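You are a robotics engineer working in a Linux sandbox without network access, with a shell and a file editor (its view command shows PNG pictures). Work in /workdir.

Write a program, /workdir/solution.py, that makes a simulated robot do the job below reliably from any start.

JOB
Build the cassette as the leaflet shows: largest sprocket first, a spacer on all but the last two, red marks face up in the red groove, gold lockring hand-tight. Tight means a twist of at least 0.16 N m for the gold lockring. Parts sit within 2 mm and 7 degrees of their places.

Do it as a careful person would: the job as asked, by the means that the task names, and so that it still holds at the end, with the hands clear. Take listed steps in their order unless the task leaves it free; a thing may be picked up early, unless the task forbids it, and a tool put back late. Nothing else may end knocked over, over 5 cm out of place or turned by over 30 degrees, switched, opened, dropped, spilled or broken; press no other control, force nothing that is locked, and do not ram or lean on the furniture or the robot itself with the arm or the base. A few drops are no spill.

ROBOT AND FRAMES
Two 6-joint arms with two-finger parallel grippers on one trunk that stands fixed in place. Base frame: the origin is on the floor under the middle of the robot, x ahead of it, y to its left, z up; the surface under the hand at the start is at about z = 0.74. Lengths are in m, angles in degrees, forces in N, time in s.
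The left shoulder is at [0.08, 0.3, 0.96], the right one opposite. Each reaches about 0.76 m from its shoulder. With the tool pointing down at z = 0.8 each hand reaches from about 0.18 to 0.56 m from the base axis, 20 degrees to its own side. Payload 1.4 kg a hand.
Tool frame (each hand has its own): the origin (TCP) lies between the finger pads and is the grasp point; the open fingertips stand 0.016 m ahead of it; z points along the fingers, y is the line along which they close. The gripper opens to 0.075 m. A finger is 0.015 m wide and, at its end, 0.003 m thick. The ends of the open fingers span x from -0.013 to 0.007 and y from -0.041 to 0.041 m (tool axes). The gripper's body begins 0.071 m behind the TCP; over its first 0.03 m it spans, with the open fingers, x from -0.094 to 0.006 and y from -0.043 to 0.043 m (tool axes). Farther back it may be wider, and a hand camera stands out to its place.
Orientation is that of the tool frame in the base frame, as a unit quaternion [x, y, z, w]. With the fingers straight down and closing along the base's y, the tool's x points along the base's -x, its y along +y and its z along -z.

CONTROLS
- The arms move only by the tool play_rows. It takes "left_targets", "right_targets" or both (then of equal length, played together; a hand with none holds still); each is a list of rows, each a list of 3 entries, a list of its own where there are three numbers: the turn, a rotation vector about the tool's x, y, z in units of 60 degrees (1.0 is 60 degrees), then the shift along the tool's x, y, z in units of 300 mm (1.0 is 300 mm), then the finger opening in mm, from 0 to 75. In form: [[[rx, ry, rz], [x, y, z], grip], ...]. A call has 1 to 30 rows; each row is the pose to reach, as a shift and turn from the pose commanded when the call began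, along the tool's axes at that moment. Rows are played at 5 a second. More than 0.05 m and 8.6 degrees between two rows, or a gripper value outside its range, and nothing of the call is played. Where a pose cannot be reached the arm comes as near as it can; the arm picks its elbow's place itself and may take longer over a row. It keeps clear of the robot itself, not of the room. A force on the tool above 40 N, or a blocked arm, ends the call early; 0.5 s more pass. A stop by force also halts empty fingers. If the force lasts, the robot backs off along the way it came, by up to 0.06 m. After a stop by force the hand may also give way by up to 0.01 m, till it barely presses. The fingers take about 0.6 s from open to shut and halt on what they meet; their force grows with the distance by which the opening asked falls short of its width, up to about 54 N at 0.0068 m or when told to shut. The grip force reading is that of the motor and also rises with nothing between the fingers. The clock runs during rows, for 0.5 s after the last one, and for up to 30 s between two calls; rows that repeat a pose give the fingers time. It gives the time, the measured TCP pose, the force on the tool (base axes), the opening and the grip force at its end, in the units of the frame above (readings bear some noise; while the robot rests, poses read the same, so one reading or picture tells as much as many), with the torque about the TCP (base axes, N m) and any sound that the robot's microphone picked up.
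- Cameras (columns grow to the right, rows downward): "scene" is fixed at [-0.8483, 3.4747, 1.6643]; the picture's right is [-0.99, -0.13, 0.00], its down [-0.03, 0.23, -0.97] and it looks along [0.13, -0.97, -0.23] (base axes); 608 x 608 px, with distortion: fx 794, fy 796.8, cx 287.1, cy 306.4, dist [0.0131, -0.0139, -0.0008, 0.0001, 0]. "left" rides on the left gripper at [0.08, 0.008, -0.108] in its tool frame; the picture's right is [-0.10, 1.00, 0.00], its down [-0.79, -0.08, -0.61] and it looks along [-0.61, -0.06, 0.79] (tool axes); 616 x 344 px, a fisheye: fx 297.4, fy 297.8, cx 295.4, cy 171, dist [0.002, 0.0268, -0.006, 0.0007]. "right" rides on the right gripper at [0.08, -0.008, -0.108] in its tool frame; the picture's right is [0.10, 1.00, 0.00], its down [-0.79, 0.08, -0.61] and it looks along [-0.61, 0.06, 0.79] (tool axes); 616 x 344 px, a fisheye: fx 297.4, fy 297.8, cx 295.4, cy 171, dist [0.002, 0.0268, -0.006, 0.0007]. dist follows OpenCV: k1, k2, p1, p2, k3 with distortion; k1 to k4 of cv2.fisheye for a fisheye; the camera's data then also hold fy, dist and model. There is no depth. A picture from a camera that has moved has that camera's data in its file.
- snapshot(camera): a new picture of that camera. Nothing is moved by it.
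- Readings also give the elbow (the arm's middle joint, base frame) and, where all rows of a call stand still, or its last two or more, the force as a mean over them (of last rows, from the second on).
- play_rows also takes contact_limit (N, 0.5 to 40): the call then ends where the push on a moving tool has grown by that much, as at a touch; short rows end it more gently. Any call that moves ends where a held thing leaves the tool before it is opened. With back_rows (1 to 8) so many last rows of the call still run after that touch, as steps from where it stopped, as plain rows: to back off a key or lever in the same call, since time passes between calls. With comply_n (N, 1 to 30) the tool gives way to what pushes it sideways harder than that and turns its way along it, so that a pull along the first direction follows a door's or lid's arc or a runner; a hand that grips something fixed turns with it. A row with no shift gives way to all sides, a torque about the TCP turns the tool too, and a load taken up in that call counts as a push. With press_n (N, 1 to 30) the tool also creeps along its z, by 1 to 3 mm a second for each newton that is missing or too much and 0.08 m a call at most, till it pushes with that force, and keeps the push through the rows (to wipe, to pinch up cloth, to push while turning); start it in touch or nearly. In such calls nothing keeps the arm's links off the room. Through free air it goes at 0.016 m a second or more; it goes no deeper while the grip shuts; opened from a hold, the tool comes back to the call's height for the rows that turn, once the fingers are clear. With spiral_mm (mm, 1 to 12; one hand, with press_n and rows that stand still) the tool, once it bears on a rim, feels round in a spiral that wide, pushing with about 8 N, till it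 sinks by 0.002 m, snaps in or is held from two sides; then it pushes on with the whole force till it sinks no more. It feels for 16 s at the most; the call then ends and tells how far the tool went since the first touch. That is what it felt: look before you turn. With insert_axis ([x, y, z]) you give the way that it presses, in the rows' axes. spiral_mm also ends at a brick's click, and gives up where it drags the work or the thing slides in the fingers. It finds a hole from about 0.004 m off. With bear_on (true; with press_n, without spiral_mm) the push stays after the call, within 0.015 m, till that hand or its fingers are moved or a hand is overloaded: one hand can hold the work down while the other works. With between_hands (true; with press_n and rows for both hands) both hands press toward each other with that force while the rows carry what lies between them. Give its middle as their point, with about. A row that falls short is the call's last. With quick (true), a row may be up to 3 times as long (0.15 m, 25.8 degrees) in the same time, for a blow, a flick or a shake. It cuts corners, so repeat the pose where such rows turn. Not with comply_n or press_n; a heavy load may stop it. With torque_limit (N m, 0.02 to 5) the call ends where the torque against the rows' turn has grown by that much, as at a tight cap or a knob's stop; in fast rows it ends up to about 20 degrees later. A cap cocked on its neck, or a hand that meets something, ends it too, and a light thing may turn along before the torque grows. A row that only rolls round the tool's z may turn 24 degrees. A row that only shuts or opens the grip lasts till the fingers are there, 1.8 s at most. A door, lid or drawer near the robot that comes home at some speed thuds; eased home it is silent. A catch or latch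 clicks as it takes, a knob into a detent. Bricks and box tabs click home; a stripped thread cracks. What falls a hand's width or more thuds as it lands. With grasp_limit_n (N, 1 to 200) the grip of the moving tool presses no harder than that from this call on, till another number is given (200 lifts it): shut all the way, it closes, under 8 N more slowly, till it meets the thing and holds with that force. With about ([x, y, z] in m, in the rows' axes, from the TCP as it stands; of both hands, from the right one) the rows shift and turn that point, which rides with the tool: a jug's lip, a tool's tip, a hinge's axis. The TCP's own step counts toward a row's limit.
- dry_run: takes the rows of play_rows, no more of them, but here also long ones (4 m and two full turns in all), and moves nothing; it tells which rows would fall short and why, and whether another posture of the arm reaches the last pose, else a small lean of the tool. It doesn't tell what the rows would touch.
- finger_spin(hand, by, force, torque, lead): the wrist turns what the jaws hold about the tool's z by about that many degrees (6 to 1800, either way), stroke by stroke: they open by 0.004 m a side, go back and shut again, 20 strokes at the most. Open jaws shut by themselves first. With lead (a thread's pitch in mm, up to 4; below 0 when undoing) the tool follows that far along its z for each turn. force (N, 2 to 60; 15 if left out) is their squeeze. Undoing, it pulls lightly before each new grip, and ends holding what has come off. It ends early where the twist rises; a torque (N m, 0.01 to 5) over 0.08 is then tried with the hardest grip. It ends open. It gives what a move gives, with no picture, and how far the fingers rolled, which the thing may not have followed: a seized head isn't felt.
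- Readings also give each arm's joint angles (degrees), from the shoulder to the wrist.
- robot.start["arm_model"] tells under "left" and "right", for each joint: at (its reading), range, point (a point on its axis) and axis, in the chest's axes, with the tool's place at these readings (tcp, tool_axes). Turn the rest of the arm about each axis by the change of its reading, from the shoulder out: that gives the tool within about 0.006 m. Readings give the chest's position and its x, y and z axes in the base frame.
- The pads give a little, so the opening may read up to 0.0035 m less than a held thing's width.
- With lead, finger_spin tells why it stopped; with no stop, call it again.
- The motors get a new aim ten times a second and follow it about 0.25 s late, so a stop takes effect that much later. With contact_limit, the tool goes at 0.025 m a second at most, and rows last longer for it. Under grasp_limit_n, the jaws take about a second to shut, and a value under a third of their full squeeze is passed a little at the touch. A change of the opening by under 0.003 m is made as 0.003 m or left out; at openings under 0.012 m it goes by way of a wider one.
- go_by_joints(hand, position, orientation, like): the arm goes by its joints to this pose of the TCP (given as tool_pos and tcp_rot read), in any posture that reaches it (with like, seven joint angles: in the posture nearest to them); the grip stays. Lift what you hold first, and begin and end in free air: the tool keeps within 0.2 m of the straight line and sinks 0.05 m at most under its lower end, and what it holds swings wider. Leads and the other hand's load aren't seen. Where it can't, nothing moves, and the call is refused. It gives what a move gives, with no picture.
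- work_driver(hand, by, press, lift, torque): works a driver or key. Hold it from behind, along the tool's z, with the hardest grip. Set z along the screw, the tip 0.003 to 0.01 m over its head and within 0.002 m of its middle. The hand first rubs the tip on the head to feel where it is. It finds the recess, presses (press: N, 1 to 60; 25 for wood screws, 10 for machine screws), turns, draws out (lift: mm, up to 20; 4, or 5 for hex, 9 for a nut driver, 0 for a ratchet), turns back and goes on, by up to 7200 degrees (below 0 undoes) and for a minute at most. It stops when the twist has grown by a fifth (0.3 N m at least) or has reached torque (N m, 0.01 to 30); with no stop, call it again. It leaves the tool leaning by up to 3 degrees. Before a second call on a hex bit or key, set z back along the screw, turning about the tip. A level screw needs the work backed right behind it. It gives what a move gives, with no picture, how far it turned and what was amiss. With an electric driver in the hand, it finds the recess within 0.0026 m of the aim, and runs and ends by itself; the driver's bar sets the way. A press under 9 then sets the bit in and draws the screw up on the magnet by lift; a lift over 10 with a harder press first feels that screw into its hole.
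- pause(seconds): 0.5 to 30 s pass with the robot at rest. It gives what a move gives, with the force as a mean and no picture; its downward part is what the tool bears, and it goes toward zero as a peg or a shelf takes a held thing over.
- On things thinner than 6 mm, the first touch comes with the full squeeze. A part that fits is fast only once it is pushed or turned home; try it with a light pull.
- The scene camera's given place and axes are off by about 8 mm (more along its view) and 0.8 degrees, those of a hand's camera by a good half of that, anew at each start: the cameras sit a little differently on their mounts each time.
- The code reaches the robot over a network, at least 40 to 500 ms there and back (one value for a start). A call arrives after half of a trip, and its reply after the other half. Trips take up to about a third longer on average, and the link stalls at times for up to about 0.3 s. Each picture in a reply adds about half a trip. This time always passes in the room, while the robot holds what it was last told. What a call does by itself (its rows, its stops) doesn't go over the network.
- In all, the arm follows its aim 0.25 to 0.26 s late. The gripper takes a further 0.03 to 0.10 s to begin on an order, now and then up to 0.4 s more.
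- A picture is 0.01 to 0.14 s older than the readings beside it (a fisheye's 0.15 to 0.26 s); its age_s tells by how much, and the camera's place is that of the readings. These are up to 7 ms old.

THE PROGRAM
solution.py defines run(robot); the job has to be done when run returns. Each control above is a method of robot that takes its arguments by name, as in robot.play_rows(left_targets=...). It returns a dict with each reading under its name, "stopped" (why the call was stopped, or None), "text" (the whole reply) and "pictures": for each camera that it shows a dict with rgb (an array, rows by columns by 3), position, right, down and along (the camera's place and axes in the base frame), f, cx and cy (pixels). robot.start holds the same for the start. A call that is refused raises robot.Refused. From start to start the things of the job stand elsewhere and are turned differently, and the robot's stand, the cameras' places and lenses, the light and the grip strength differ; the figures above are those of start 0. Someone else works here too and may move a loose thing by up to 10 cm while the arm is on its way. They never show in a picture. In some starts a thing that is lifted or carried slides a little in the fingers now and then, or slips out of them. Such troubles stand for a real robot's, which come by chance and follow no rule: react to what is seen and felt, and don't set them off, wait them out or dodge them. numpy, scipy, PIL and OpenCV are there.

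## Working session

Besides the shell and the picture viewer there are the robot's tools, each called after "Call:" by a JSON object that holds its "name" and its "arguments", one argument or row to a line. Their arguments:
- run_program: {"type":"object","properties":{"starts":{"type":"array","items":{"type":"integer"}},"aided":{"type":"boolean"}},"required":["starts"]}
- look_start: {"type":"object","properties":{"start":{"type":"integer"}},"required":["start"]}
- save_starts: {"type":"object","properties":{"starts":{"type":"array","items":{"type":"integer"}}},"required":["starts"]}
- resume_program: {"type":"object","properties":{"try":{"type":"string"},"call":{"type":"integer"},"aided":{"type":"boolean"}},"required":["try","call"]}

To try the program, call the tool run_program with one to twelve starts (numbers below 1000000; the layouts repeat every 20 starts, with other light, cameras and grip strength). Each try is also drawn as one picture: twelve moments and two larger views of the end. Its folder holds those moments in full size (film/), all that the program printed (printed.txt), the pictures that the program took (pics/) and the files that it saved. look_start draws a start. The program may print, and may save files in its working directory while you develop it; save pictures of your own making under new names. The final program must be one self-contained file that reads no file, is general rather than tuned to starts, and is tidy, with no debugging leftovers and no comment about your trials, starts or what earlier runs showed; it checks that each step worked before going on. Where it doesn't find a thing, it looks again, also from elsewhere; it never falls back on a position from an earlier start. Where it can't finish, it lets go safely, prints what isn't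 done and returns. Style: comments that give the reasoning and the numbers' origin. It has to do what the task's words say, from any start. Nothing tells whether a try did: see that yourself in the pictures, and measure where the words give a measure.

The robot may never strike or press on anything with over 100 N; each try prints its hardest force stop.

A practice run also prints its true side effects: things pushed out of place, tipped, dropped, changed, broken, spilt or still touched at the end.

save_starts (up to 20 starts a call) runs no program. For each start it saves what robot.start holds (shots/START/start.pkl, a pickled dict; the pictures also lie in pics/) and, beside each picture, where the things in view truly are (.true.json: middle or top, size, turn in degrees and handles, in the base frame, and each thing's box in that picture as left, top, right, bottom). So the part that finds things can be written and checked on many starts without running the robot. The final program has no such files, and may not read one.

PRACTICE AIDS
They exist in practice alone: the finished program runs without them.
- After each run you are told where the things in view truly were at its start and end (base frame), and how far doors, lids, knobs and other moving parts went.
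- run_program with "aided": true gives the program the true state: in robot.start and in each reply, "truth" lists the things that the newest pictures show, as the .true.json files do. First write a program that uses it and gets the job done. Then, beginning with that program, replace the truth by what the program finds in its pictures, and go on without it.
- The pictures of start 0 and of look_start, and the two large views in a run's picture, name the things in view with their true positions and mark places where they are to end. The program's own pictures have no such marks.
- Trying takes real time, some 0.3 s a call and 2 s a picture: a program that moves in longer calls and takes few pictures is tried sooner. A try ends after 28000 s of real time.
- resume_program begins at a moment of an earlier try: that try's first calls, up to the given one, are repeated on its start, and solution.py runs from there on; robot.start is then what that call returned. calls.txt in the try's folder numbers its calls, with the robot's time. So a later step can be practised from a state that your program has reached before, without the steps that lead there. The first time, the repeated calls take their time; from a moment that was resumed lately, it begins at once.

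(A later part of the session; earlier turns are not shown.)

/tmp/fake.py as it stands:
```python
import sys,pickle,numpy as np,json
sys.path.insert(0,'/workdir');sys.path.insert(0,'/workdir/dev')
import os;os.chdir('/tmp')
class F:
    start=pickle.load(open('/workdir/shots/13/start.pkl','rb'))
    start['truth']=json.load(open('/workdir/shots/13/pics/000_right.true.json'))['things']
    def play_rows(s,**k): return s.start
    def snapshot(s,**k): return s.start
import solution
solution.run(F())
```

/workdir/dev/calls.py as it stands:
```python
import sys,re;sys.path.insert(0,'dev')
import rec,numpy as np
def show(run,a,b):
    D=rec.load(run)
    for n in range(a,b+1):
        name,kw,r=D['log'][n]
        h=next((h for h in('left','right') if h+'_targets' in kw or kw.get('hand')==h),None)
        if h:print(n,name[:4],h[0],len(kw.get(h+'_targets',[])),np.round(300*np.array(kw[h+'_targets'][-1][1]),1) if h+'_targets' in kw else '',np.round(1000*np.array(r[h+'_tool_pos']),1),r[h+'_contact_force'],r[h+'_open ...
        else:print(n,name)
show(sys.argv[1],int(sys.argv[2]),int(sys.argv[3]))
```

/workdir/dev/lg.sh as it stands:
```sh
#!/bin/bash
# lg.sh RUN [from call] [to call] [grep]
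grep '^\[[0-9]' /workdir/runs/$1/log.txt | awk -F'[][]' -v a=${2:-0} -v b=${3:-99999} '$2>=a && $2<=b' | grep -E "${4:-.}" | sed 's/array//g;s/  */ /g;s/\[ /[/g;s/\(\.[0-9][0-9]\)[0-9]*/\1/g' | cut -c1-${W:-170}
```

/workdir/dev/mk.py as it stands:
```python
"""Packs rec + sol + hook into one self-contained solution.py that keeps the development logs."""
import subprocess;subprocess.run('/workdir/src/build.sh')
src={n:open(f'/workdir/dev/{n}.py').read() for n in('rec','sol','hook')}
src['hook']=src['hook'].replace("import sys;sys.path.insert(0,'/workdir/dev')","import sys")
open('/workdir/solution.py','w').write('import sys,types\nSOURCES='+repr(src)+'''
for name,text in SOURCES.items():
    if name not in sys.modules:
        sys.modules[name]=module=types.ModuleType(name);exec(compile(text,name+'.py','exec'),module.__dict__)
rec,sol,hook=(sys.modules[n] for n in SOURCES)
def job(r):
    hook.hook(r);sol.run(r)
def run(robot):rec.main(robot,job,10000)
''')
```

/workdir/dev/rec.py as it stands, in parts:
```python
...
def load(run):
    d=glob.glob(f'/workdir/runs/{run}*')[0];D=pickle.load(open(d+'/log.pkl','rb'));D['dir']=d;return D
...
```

```bash
cd /workdir && W=190 dev/lg.sh 033_start112 335 500; echo; python dev/calls.py 033_start112 338 360 | cut -c1-200
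```

```text
[338] SEATED 16-tooth sprocket [-0.17 0.27 0.75 0.35 -0. 0.36] 0.67 []
[338] STATE done11
[338] heading 80 right [-5.09 -122.73 -153.57]
[338] route 3 201 134 [24.07 33.51 999. ]
[340] peg [-1.87 2.18 -0.5 0.08 0.06 0. ] 0.99 0.18
[343] at pick [0.31 0.82 -0.23 0.07 -0.07 -0.11]
[344] gripped 41.0 23.2 [0.29 0.72 -0.91 0.09 -0.24 -0.12]
[345] lifted 41.0 23.7 15.74 [-0.5 0. -1.6]
[347] firm 40.30 55.7
[348] STOPPED stopped in row 11 (right hand): the held thing left the tool; the commanded pose is now the measured one time: 843.2
[348] TROUBLE the left hand was stopped on its way: stopped in row 11 (right hand): the held thing left the tool; the commanded pose is now the measured one None
[351] STATE t351
[351] route 2 77 76 [27.43 397.51 32. ]
[352] watch [18.76 60.52 23.6 58.92 55.18 109.73] 12 221
[354] see_hub [1.14 1.14 0.94 -0.98 0.68 0.15] 0.64 0.94 3.7
[357] held [6.4 5.37 9.11 0.36 0.14 -0.31] 0.17 kin [4.69 5.07 -0.35 0.17 0.13 -0. ] [1.2 0.1 0.4]
[357] TROUBLE the spacer isn't seen in the fingers None
[362] STATE t362
[362] scan [505.18 -21.47 916.94] 0 164
[364] see_hub [-0.84 0.18 -0.6 0.1 -0.28 0.1 ] 0.79 1.0 -1.1
[364] SEATED spacer 1.11 []
[364] not on top 0.7
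[366] scan [524.17 68.75 749.94] 1 270
[368] spotted 0.33 [0.12 0.01 0.99 375.16 276.52 761.13]
[368] scan [375.16 276.52 761.13] 2 159
[370] close 0.15 [0.06 0.1 0.99 371.02 285.54 766.56] None
[372] scan [526.18 -111.24 749.94] 0 276
[374] spotted 0.64 [-0.22 -0.15 0.96 478.05 -161.79 755.39]
[374] scan [478.05 -161.79 755.39] 1 165
[376] close 0.69 [-0.16 -0.09 0.98 477.77 -163.82 755.73] None
[378] pick_up 104 37 10 right True True 1.0 42 True [0.68 0.2 -0.71] 45
[380] approach 0.44 [2.66 2.85 4.33 13.02 -13.57 -1.14]
[384] TROUBLE the right hand came down on something None
[387] STATE t387
[387] scan [526.18 -111.24 749.94] 0 265
[389] spotted 0.61 [-0.23 -0.19 0.95 479.55 -160.91 758.87]
[389] scan [479.55 -160.91 758.87] 0 163
[391] close 0.67 [-0.15 -0.25 0.96 478.29 -163.48 756.66] None
[393] pick_up 158 35 5 right True True 1.0 42 True [0.48 -0.42 -0.77] 45
[395] approach 0.62 [0.77 0.63 3.65 -0.56 -7.64 -1.83]
[401] taken 32.59 42.0 0.0 [-1.7 -0.95 2.24 -0.15 -1.94 -0.21]
[401] TROUBLE the spacer isn't in the fingers None
[404] STATE t404
[404] scan [526.18 -111.24 749.94] 1 270
[406] spotted 0.56 [-0.25 -0.15 0.96 479.44 -160.27 754.93]
[406] scan [479.44 -160.27 754.93] 1 164
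[408] close 0.71 [-0.27 -0.24 0.93 479. -163.77 759.23] None
[410] pick_up 173 39 5 right True True 1.0 42 True [0.57 -0.43 -0.7 ] 45
[412] approach 0.74 [0.53 1.53 1.4 -0.23 -0.66 -0.24]
[419] taken 32.59 42.0 0.0 [-2.88 -2.33 -0.91 0.1 -1.66 -0.56]
[419] TROUBLE the spacer isn't in the fingers None
[422] STATE t422
[422] scan [526.18 -111.24 749.94] 1 269
[424] spotted 0.59 [-0.23 -0.18 0.96 480.91 -159.66 755.68]
[424] scan [480.91 -159.66 755.68] 1 161
[426] close 0.73 [-0.3 -0.23 0.93 479.97 -162.64 759.31] None
[428] pick_up 163 29 3 left True True 1.0 42 True [0.42 -0.51 -0.75] 45
[428] route 2 146 122 [18.83 55.15 999. ]
[431] approach 0.74 [1.25 0.56 5.37 0.07 0.58 0.16]
[438] taken 33.5 42.0 0.2 [2.89 -1.34 1.88 -0.53 -0.48 -0.08]
[438] TROUBLE the spacer isn't in the fingers None
[439] route 3 139 113 [12.17 116.85 999. ]
[441] STATE t441
[441] scan [526.18 -111.24 749.94] 1 266
[443] spotted 0.69 [-0.25 0.07 0.96 474.08 -138.74 756. ]
[443] scan [474.08 -138.74 756. ] 1 159
[445] close 0.67 [-0.34 -0.03 0.94 472.97 -141.39 757.67] None
[447] pick_up 69 28 13 right True False 1.0 42 True [0.34 0.03 -0.94] 90
[449] approach 0.54 [-0.88 2.21 3.45 -4.22 0.28 -1.46]
[455] taken 38.9 42.0 47.2 [2.95 1.35 -3.27 0.11 -0.06 0.11]
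[462] scan [367.98 -273.02 749.94] 1 275
[464] spotted 0.93 [-0.03 -0.02 1. 413.86 -200.79 751.78]
[464] scan [413.86 -200.79 751.78] 0 165
[466] close 0.56 [-0.06 0.01 1. 410.48 -199.29 748.95] None
[468] pick_up 216 47 16 left True True 1.0 42 True [0.01 -0.71 -0.71] 45
[468] route 3 127 122 [13.2 155.67 999. ]
[470] approach 0.87 [0.52 -7.15 5.25 2.52 0.07 0. ]
[475] taken 33.5 42.0 0.2 [0.43 -2.82 6.33 -1.53 -0.51 -0.32]
[475] TROUBLE the spacer isn't in the fingers None
[476] route 2 157 116 [21.37 48.67 999. ]
[479] STATE t479
[479] scan [367.98 -273.02 749.94] 0 268
[481] spotted 0.93 [0.03 0.04 1. 406.93 -184.15 751.72]
[481] scan [406.93 -184.15 751.72] 1 154
[483] close 0.45 [0.05 -0. 1. 405.81 -181.03 746.48] None
[483] scan [366.19 -113.03 749.94] 0 272
[485] spotted 0.82 [-0.05 -0.01 1. 406.91 -179.53 753.16]
[485] scan [406.91 -179.53 753.16] 1 162
[487] close 0.56 [0.04 0.1 0.99 406.17 -182.55 748.83] None
[489] pick_up 170 51 13 right True True 1.0 42 True [0.18 0.68 -0.71] 45
[491] approach 0.72 [-0.11 3.35 1.7 0.16 0.3 -0.01]
[495] taken 38.5 42.0 41.2 [1.35 -0.07 -0.63 0.31 -0.28 -0.01]
[497] watch [15.01 55.45 40.65 46.3 48.13 107.28] 21 210
[499] see_hub [0.26 1.44 1.83 -0.71 -0.32 -0.06] 0.58 0.91 2.9

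338 snapshot
339 play r 23 [128.7  78.5 125.8] [ 496.9 -159.8  819.7] [-0.6, -0.4, -0.2] 0.0547 [  8  39   0  95  30  49 -64]
340 snapshot
341 play r 7 [19.8  2.  25.9] [ 497.8 -155.2  789.4] [0.6, -0.1, 0.7] 0.0547 [  8  43   0  96  25  49 -64]
342 play r 8 [12.4  2.1 11.6] [ 494.  -155.5  773. ] [-0.1, -1.1, 0.7] 0.0547 [  8  44   0  97  22  49 -64]
343 play r 10 [ 0.3 -1.2  0.5] [ 495.5 -154.8  772.2] [-0.1, 0.1, 1.0] 0.0547 [  8  45   0  97  21  49 -64]
344 play r 6 [0. 0. 0.] [ 495.5 -154.9  771.5] [-1.7, 0.0, 1.5] 0.041 [  8  45   0  97  21  49 -64]
345 play r 14 [-17.2  -1.4 -18.3] [ 493.2 -155.7  788.2] [-0.5, 0.0, -1.6] 0.041 [  8  42   0  96  25  49 -64]
346 play r 6 [ 0. -0.  0.] [ 493.4 -155.5  788.7] [-0.5, -0.4, -0.5] 0.0409 [  8  42   0  96  24  49 -64]
347 play r 6 [-19.5   0.7 -21.3] [ 493.1 -155.7  817.6] [0.5, 0.0, -0.2] 0.0403 [  8  39   0  95  29  49 -64]
348 play l 17 [-201.6  244.1 -313.6] [ 461.9  295.6 1022.8] [-0.3, 0.7, 0.0] 0.0 [ -8   1   0 103  34  73  15]
349 go_b l 0  [ 461.9  295.3 1022.8] [0.2, -0.1, 0.2] 0.0 [ -8   1   0 103  34  73  15]
350 play l 7 [ 41.5  86.6 -54.2] [ 384.3  369.8 1003.6] [1.3, -1.2, 0.6] 0.0 [-18 -17   0 122  30  75 -11]
351 go_b l 0  [ 383.8  369.4 1002.8] [0.2, 0.3, 0.2] 0.0 [-18 -17   0 123  30  75 -11]
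352 play r 18 [-114.7   22.3  -70.5] [ 480.5 -120.1  946.8] [1.0, -0.9, 0.3] 0.034 [ 22  14   0 104  19  84  -6]
353 play l 21 [-159.  -388.8  145.3] [ 598.3  -17.5 1031.4] [-3.0, 1.2, -0.6] 0.0 [ 19  60   0  25  58  55 109]
354 snapshot
355 play r 7 [-41.   66.1  38.4] [496.7 -34.8 952.3] [-1.4, -1.4, -0.5] 0.034 [32 24  0 90 22 92  1]
356 play r 8 [10.2  0.2 13.3] [499.9 -33.4 938. ] [1.2, 0.1, 0.4] 0.034 [32 26  0 91 19 92  2]
357 snapshot
358 play l 21 [-233.6  213.9 -313.6] [ 384.1  369.4 1003.6] [0.8, 0.8, 0.8] 0.0 [-18 -17   0 123  30  75 -11]
359 go_b l 0  [ 384.2  369.  1003.5] [-0.5, -0.6, 0.2] 0.0 [-18 -17   0 123  30  75 -11]
360 play r 14 [  0.6  -1.3 -45.8] [474.4 -49.  964.8] [1.4, 0.6, 0.6] 0.034 [32 18  0 96 23 92  2]
```

```bash
cd /workdir && W=190 dev/lg.sh 033_start111 226 345; echo; W=190 dev/lg.sh 033_start111 690 760
```

```text
[227] mark [2.87 3.97 0. ]
[230] at pick [-0.63 -0.28 -0.42 0.12 -0.1 -0.29] 0.0
[231] gripped 1.3 59.3 [-0.39 0.09 -0.85 0.05 -0.07 -0.22]
[232] lifted 0.6 [-0.5 -0.6 -0.3] 20.30
[233] TROUBLE the 24-tooth sprocket isn't in the fingers None
[237] STATE t237
[243] refind 16 14.8 6 [1.93 2.25 0. 0. 0. 0.01]
[245] mark [-65.85 -5.05 0. ]
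[245] TROUBLE the 24-tooth sprocket isn't in its rack None
[247] STATE t247
[253] refind 12 11.2 5 [-0.7 0.85 0. 0. 0. 0. ]
[255] refind 17 15.7 5 [0.26 0.97 0. 0. 0. 0. ]
[257] refind 22 20.6 5 [0.44 0.75 0. 0. 0. 0. ]
[259] refind 28 25.7 6 [0.93 0.34 0. 0. 0. 0. ]
[259] scan [527.64 225.15 749.07] 0 269
[261] spotted 0.15 [-0.45 -0.03 0.89 367.51 152.51 778.38]
[261] scan [367.64 225.15 749.07] 0 276
[261] route 2 63 54 [24.35 502.98 999. ]
[263] spotted 0.55 [-0.05 0.19 0.98 344.32 122.24 762.64]
[263] scan [344.32 122.24 762.64] 2 193
[265] close 0.77 [-0.06 0.21 0.98 342.88 119.26 762.07] None
[265] mark at 19.9 -0.1
[267] pick_up 187 23 6 left True False 1.0 37 True [0.06 -0.21 -0.98] 90
[269] approach 0.74 [-0.84 -2.57 0.97 0.01 0.69 -0.08]
[273] taken 34.2 36.9 59.3 [-6.43 2.91 -5.26 0.64 0.93 0.07]
[274] meeting 1 0 5999 -inf
[274] meeting 4 12 3023 -21.19
[274] route 5 157 124 [10.03 209.3 -16.15]
[276] hand_over left True False -1.0 -15 [-0.82 0.54 0.2 378.83 -81.43 856.15] [0.82 -0.54 -0.2 ] [0.09 0.46 -0.88]
[278] approach 0.12 [-7.95 -1.69 8.15 -2.88 6.55 -1.95]
[278] TROUBLE the 24-tooth sprocket isn't where it was thought to be None
[280] STATE t280
[280] meeting 1 0 5999 -inf
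[280] meeting 4 12 2689 -22.60
[281] hand_over left True False -1.0 -15 [-0.36 0.87 0.33 371.96 -132.44 867.96] [0.36 -0.87 -0.33] [0.43 0.47 -0.77]
[283] approach 0.09 [-4.76 2.28 -1.59 5.77 -3.04 8.21]
[283] TROUBLE the 24-tooth sprocket isn't where it was thought to be None
[283] route 2 49 43 [18.32 45.54 999. ]
[285] STATE t285
[285] meeting 1 1 5999 -31.91
[286] hand_over left True False -1.0 0 [-0.98 0.21 0.05 363.82 -122.36 956.74] [0.98 -0.21 -0.05] [0.19 0.95 -0.25]
[286] TROUBLE the right hand can't reach [459. -159. 955.] None
[286] STATE t286
[286] meeting 1 0 5999 -inf
[286] meeting 4 12 4746 -22.16
[287] hand_over left True False -1.0 -15 [-0.29 0.87 0.39 358.28 -153.53 864.99] [0.29 -0.87 -0.39] [0.39 0.48 -0.78]
[289] approach 0.07 [-4.36 1.89 -0.26 8.21 4.61 8.79]
[289] TROUBLE the 24-tooth sprocket isn't where it was thought to be None
[292] STATE t292
[292] route 4 193 145 [14.56 194.32 10.64]
[299] scan [527.64 65.15 749.07] 0 274
[301] spotted 0.8 [0.03 0.2 0.98 508.33 121.92 762.86]
[301] scan [508.33 121.92 762.86] 1 181
[303] close 0.87 [0.02 0.21 0.98 507.38 124.21 762.14] None
[303] mark at 19.9 -0.1
[305] pick_up 109 29 9 left True False 1.0 37 True [-0.07 -0.41 -0.91] 78
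[307] approach 0.8 [-2.03 -3.97 1.34 0.31 0.72 -0.44]
[307] mark at 20.1 0.3
[311] taken 33.30 36.9 59.0 [1.05 -0.4 -2.29 -0.09 0.02 0.12]
[312] meeting 1 0 5999 -inf
[312] meeting 5 12 5555 -17.86
[312] route 3 273 237 [14.37 148.63 19.85]
[314] hand_over left True False -1.0 60 [-0.98 0.14 0.13 400.37 -124.3 863.46] [0.99 0.06 -0.1 ] [0.03 0.8 -0.61]
[316] approach 0.51 [0.16 1.49 -5.91 0.55 0.23 -0.9 ]
[320] taken 1.3 1.8 58.7 [-0.41 0.91 0.9 0.16 0.12 -0.34]
[322] route 2 236 198 [19.28 20.72 999. ]
[325] route 4 206 197 [12.2 430.06 26.03]
[327] watch [22.86 43.96 51.6 41.73 72.49 107.71] 2 216
[329] see_hub [2.03 0.62 1.29 0.16 -0.02 0.37] 0.7 1.0 3.4
[329] route 2 37 26 [16.27 73.25 5.6 ]
[332] held [-1.65 4.61 2.87 2.6 -0.1 0.16] 0.59 kin [-1.9 3.23 -0.82 2.79 -0.49 0.29] [-0.1 -0.8 -0.3]
[335] held [-0.45 0.8 -13.67 -3.8 -0.07 0.21] 0.37 kin [-1.44 2.53 1.18 -3.43 -0.27 0.9 ] [0.1 0.7 0.4]
[335] height [0.96 -1.75 -14.84]
[336] down -23.4 aim -24.4 -24.40 [-1.7 -0.9 0.3] [-0.02 0.01 -0.04]
[340] SEATED 24-tooth sprocket [-0.61 0.34 2.87 0.25 -0.09 0. ] 0.15 []
[340] TROUBLE the 24-tooth sprocket isn't seen on the stack None
[344] STATE t344
[344] scan [507.64 -24.85 916.07] 1 165

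[692] touch [0.32 1.07 2.86 0.63 -0.71 -0.12] 607 [0.7 0.2 3.3] [-0.05 -1.27 -9.13 -0.63 0.59 -0.08]
[697] regrip 0.0 [-0.1 6.17 3.53 1.38 0.12 1.02]
[703] regrip 0.0 [-1.45 6.44 4.2 1.05 -0.43 1. ]
[708] regrip 0.0 [-0.52 5.39 5.32 1.11 -0.48 0.47]
[713] regrip 0.0 [0.59 8.12 5.8 1.6 -1.23 0.79]
[718] regrip 0.0 [1.81 3.81 6.49 1.53 -0.76 0.3 ]
[720] TROUBLE the lockring's flange isn't in the fingers
[727] refind 14 12.3 7 [-0.54 0.59 0. 0. 0. 0. ]
[731] lockring [-0.43 1.86 2.31 0.32 -0.11 -0. ] 0.82
[733] touch [1.72 2.26 -2.55 0.65 -0.63 -0.06] 607 [0.6 -1.5 5.9] [-2.01 0.92 -10.75 -0.58 0.82 0.25]
[742] regrip 37.8 [-0.45 -0.22 -4.47 0.03 0.19 -0.01]
[744] stroke True 125 37.8 [0.19 -0.23 0.06] [-1.05 4.03 -0.62 -0.05 -0.15 0.36]
[754] regrip 37.8 [-0.13 -0.94 0.13 -0.11 -0.29 0.19]
[756] stroke True 125 37.8 [0.01 0.03 0.04] [-0.71 3.98 -5.13 0.31 0.03 -0.05]
```

```bash
cd /workdir && python - <<'E'
import pickle,glob
print(glob.glob('runs/033_start112/*')[:20])
E
cat dev/calls.py | head -30; cat src/a_dev.py; sed -n 1,80p dev/fake2.py
```

```text
['runs/033_start112/log.txt', 'runs/033_start112/film', 'runs/033_start112/calls.txt', 'runs/033_start112/solution.py', 'runs/033_start112/printed.txt', 'runs/033_start112/pics', 'runs/033_start112/log.pkl', 'runs/033_start112/film.png']
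import sys,re;sys.path.insert(0,'dev')
import rec,numpy as np
def show(run,a,b):
    D=rec.load(run)
    for n in range(a,b+1):
        name,kw,r=D['log'][n]
        h=next((h for h in('left','right') if h+'_targets' in kw or kw.get('hand')==h),None)
        if h:print(n,name[:4],h[0],len(kw.get(h+'_targets',[])),np.round(300*np.array(kw[h+'_targets'][-1][1]),1) if h+'_targets' in kw else '',np.round(1000*np.array(r[h+'_tool_pos']),1),r[h+'_contact_force'],r[h+'_opening'],np.round(r[h+'_joint angles']).astype(int))
        else:print(n,name)
show(sys.argv[1],int(sys.argv[2]),int(sys.argv[3]))
DEV = {}  #D
def say(*a): DEV['r'].say(*a) if DEV else None  #D
def note(p, outline, where): DEV['r'].note('fit', outline=outline, where=where, pic=p.n) if DEV else None  #D
def truth(name):  #D
    T = getattr(DEV.get('r'), '__dict__', {}).get('truth', {}); hub = T.get('hub stand')  #D
    S = sorted([t for k, t in T.items() if hub and t.get('centre', [0, 0, 0])[2] > .875 and 'leaf' not in k], key=lambda t: t['centre'][2])  #D
    return [(t['name'][:12], np.round(1000 * np.array(t['centre']) - [1000 * hub['centre'][0], 1000 * hub['centre'][1], 919]).tolist(), t.get('yaw'), t.get('tilt')) for t in S[-1:]]  #D
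def lies(part):  #D
    W = {32: 'thirty-two', 28: 'twenty-eight', 24: 'twenty-four', 21: 'twenty-one', 18: 'eighteen', 16: 'sixteen', 14: 'fourteen', 12: 'twelve'}  #D
    t = getattr(DEV.get('r'), '__dict__', {}).get('truth', {}).get(W[part.teeth] + '-tooth sprocket' if part.teeth else 'gold ' + part.name)  #D
    return t and ('TRUE', np.round(1000 * np.array(t['centre'])).tolist(), t.get('yaw'), t.get('tilt'))  #D
def state(bench, part, tag=None): DEV['freeze']((bench, part), tag or f"t{DEV['r'].n}") if DEV else None  #D
"""Fake robot with stubbed vision for offline checks of solution.py: fake2.py LAYOUT"""
import sys,os;sys.path[:0]=['/workdir','/workdir/dev']
from fake import *;import sol,solution
from dbg import LAY,RACK
if hasattr(solution,'Bench') and solution.Bench is not sol.Bench:sol=solution
L=sys.argv[1] if len(sys.argv)>1 else 'C';H=np.r_[LAY[L],0.];B=[]
def init(s,A,P):
    s.hub=pose(H+(0,0,919));s.marks={t:np.array([x,y,z+20.7-919]) for t,(x,y,z) in RACK.items()};s.lockring=np.array([-145,-42,768-919.]);s.triangle=np.array([-40,0,-151.])
    s.pegs=[np.array([x,y,-153.5]) for x,y in[(x,y) for x in(-155,-80,-5) for y in(122,-122)]+[(-145,42)]];B.append(s)
sol.Board.__init__=init;sol.Board.refind=lambda s,p:True;sol.Board.see_hub=lambda s,p:s.hub
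sol.matched=lambda p,o,g,s:(1-abs(g[2,3]-767)/100,g);sol.find_mount=lambda *a:1;sol.find=lambda p,o,g,*a,**k:(g,1.);sol.fit=lambda v,g,*a,**k:(g,1.)
sol.along_ring=lambda p,w,r,image=None:np.full(36,200. if r<12 or r>20.5 else 20.)
M12=[18.4];S=[0];TOP=[0]
sg=sol.Arm.try_slide
def sg2(a,*g,**k):
    if len(g)==12:M12[0]=-18.4
    if sys._getframe(2).f_code.co_name=='set_on' and k.get('speed')==5:return True
    r=sg(a,*g,**k)
    if 'torque_limit' in k:S[0]+=1;return S[0]<16
    return r
sol.Arm.try_slide=sg2
se=sol.seated;sol.seated=lambda *a:(se(*a),True)[1]
sol.Picture.red_spots=lambda p:[(p.project(placed(B[0].hub,m)),np.zeros(3)) for m in list(B[0].marks.values())+[B[0].pegs[-1]+(M12[0],0,1.5)]]
F=Fake(13);rep=F.rep;W=dict(left=1.4,right=1.4)
def rep2():
    r=rep()
    for h in F.g:
        g=F.g[h];T=F.cmd[h]
        if g>1:W[h]=None
        elif W[h] is None:W[h]=(1.4 if T[2,3]>790 else 13) if abs(T[1,3]-H[1])>160 else 36
        r[h+'_opening']=((g+3 if 30<g<40 else g) if g>1 else W[h])/1000;r[h+'_finger_force']=30*(r[h+'_opening']*1000>g+.5)
        r[h+'_ft_torque']=[0,0,.5*(S[0]>15)]
    return r
F.rep=rep2
os.chdir('/tmp');solution.run(F)
```

```bash
cd /workdir && awk 'length>128 {print FILENAME":"FNR": "length}' dev/final.py | tr '\n' ' '; echo; python - <<'E'
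import sys;sys.path.insert(0,'dev')
import rec
D=rec.load('033_start112')
for n in (348,349):
    name,kw,r=D['log'][n]; print(name,[k for k in r], r['right_opening'], r['right_finger_force'])
print(D['log'][348][2]['text'][:900])
E
grep -n "pause" dev/fake.py dev/rec.py dev/mk.py; grep -l "pause" runs/*/calls.txt | head -3; cat dev/ed.py
```

```text
dev/final.py:629: 131 dev/final.py:644: 133 dev/final.py:668: 131 dev/final.py:744: 135 dev/final.py:746: 129 dev/final.py:1233: 138 dev/final.py:1286: 143 dev/final.py:1459: 138 dev/final.py:1460: 137 dev/final.py:1793: 130 dev/final.py:1794: 139 dev/final.py:1842: 132 dev/final.py:1858: 137 dev/final.py:2047: 154 dev/final.py:2201: 141 dev/final.py:2205: 131 dev/final.py:2240: 151 dev/final.py:2242: 136 dev/final.py:2255: 137 dev/final.py:2304: 134 
play_rows ['stopped', 'text', 'time', 'left_tool_pos', 'left_tcp_rot', 'left_contact_force', 'left_ft_torque', 'left_opening', 'left_finger_force', 'left_joint angles', 'left_elbow', 'right_tool_pos', 'right_tcp_rot', 'right_contact_force', 'right_ft_torque', 'right_opening', 'right_finger_force', 'right_joint angles', 'right_elbow', "left joints allow a turn about the tool's z of", 'chest position', 'chest axes', 'stopped in row 11 (right hand)', 'pictures'] 0.034 0.1
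go_by_joints ['stopped', 'text', 'time', 'left_tool_pos', 'left_tcp_rot', 'left_contact_force', 'left_ft_torque', 'left_opening', 'left_finger_force', 'left_joint angles', 'left_elbow', 'right_tool_pos', 'right_tcp_rot', 'right_contact_force', 'right_ft_torque', 'right_opening', 'right_finger_force', 'right_joint angles', 'right_elbow', 'chest position', 'chest axes', 'pictures'] 0.034 0.1
time: 843.2
left_tool_pos: [0.4619, 0.2956, 1.0228]
left_tcp_rot: [-0.132, 0.917, -0.16, 0.342]
left_contact_force: [-0.3, 0.7, 0.0]
left_ft_torque: [0.02, -0.01, 0.02]
left_opening: 0.0
left_finger_force: 34.9
left_joint angles: [-7.9, 0.9, 0.0, 103.1, 34.4, 73.1, 15.1]
left_elbow: [0.0839, 0.303, 1.2241]
right_tool_pos: [0.4931, -0.1549, 0.819]
right_tcp_rot: [-0.587, 0.718, 0.247, 0.28]
right_contact_force: [-1.4, -0.5, -0.4]
right_ft_torque: [0.0, 0.03, 0.03]
right_opening: 0.034
right_finger_force: 0.1
right_joint angles: [8.4, 38.9, 0.0, 94.6, 30.2, 48.7, -63.9]
right_elbow: [0.2439, -0.273, 1.1651]
left joints allow a turn about the tool's z of: [140.0, -100.0]
chest position: [0.0001, 0.0, 0.96]
chest axes: [[1.0, 0.0, 0.0], [0.0, 1.0, 0.0], [0.0, 0.0, 1.0]]
stopped in row 11 (right hand): the held thing left the tool; the commanded pose is now the measured one
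dev/fake.py:28:    def pause(s,**k):return s.rep()
def sub(p,*pairs):
    p='/workdir/src/'+p;s=open(p).read()
    for a,b in pairs:
        assert s.count(a)==1,(p,a[:60],s.count(a));s=s.replace(a,b)
    open(p,'w').write(s)
def between(p,a,b,new):
    p='/workdir/src/'+p;s=open(p).read();i=s.index(a);j=s.index(b,i) if b else len(s)
    open(p,'w').write(s[:i]+new+s[j:])
```

```bash
cd /workdir && python - <<'E'
import pickle
S=pickle.load(open('shots/3/start.pkl','rb'));print(S['time'])
E
grep -n "time" dev/fake.py | head -5; cp -r src dev/old15; for n in 629 644 668 744 746 1233 1286 1459 1460 1793 1794 1842 1858 2047 2201 2205 2240 2242 2255 2304; do sed -n ${n}p dev/final.py; done; grep -n "#D" src/[b-m]_*.py | wc -l; grep -n -B1 -A3 "_, room, arm, hold = max" src/l_rescue.py; grep -n -A12 "score, turn, origins, matched" src/g_survey.py
```

```text
0.0
    window = cv2.warpAffine(picture.edge_directions()[..., 1:], np.c_[np.eye(2), span - corner], tuple((size + 2 * span).tolist()))
    return [where for _, where in sorted((matched(picture, outline, guess, 13) for guess in guesses), key=lambda result: -result[0])]
                    for x, y, z in (placed(where, ring * level(np.arange(0, 360, 15))) / step).round().astype(int) + (pad, pad, 4):
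FINGER = np.array([[3, 2, 11, 5], [-3, 3, -2, 10], [-10, 5, -20, 17], [-20, 8, -44, 25], [-58, 6, -54, 20], [-77, 11, -56, 17]], float)
LIMBS = [(1, 2, 0.5, 45), (1, 2, 1.0, 60), (2, 3, 0.25, 60), (2, 3, 0.5, 52), (2, 3, 0.75, 45), (2, 3, 1.0, 48), (3, 4, 0.6, 38)]
    part.under = np.vstack([circle(LOCKRING_RADIUS, 0, 40), circle(LOCKRING_BORE, collar, 24, 1, True), circle(COLLAR_RADIUS, collar, 8)])
                shapes.append((moved(grip, (0, side * (inner + wall / 2), 0)), above, wall + (19 if part.teeth else 14), wall, 0, False, True))
        boxes = dict(trunk=TRUNK, board=drum((0, 0, peg_z - PEG_HEIGHT), 900), leaflet=Box(self.leaflet, (0, -180, -50), (200, 180, 310)),
                     plate=Box(hub, (-55, -65, -900), (55, 65, peg_z + 3)), hub=drum((0, 0, -BODY_LENGTH), 30), body=drum((0, 0, 0), 18))
        swung = [moved(expected, turn=turn * UP, about=placed(tool, (0, 0, TIP_Z / 2))) for turn in range(-widest, widest + 1, 2)]
        starts = sorted((matched(picture, part.outline, guess, 20 + int(part.radius / 3)) for guess in swung), key=lambda start: -start[0])
    covered = np.any([hidden(picture, points, arm.true(), arm.opening) for arm in bench.arms.values() if arm is not picture.arm], 0)
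    rise = next((rise for rise in np.arange(lowest, 0, 2) if reach(arm, arm.led(over_hub(bench, part, rise), lag), 2) is not None), None)
        picture = bench.scan(face[:3, 3], 150, unit(UP + 0.6 * unit(bench.nearer(placed(inverse(bench.board.hub), face[:3, 3])).points[0] - face[:3, 3])))
                prospect = max((min(between(hold.grip, hold.opening, final), 10) - 3 * rank for rank, final in enumerate(finals)), default=0)
            options.append((2 * min(room, 12) + max(prospect, -25) - 60 * slant + bench.room.random.normal() * 3, room, arm, hold))
        where = bench.board.hub @ pose(random.uniform((-160, -130, -60), (-50, 130, 50)), Rotation.random(random_state=random).as_rotvec(degrees=True))
        if any(tool[2, 2] > 0.1 or tool[:3, 2] @ unit(tool[:3, 3] - arm.points[0]) < 0.35 for arm, tool in zip((holder, taker), tools)):
            best, found = max(best, (min(room, 16) - twist / 8 - where[2, 3] / 30, posture, hold), key=lambda entry: entry[0]), found + 1
        tool = hand_pose(placed(floor, random.uniform((-150, -250, 0), (0, 250, 0))), *random.uniform((-90, 35, -110), (90, 90, 110)))
63
232-        raise Trouble(f"the {part.name} lies where no hand can take it")
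233:    _, room, arm, hold = max(options, key=lambda option: option[0])
234-    say("pick_up", len(options), round(_), round(room), arm.side, hold.lands, hold.final, hold.face[2, 2], round(hold.width), part.marked, (where @ hold.grip)[:3, 2], round(np.degrees(np.arcsin(abs(hold.grip[2, 2])))))  #D
235-    return arm, hold
236-
209:        score, turn, origins, matched = max(options, key=lambda option: option[0])
210-        hub = pose(np.r_[origins.mean(0), self.hub[2, 3]], turn * UP)
211-        say("refind", len(seen), round(score, 1), matched, difference(hub, self.hub))  #D
212-        # The pegs stand in rows of three, so four of them also fit with the board one peg off.
213-        if matched < 6:
214-            return False
215-        self.hub = hub
216-        return True
217-
218-    def see_hub(self, picture):
219-        """The hub's pose as a picture from above shows it, from its cap and the white pegs; None if it isn't there."""
220-        discs = np.vstack([circle(PEG_RADIUS, 0, 24, 1, middle=peg) for peg in self.pegs])
221-        hub, support = find(picture, discs, self.hub, (4, 4, 1.5, 0.7, 0.7, 1.5), 12, (5, 3, 2, 1.5))
```

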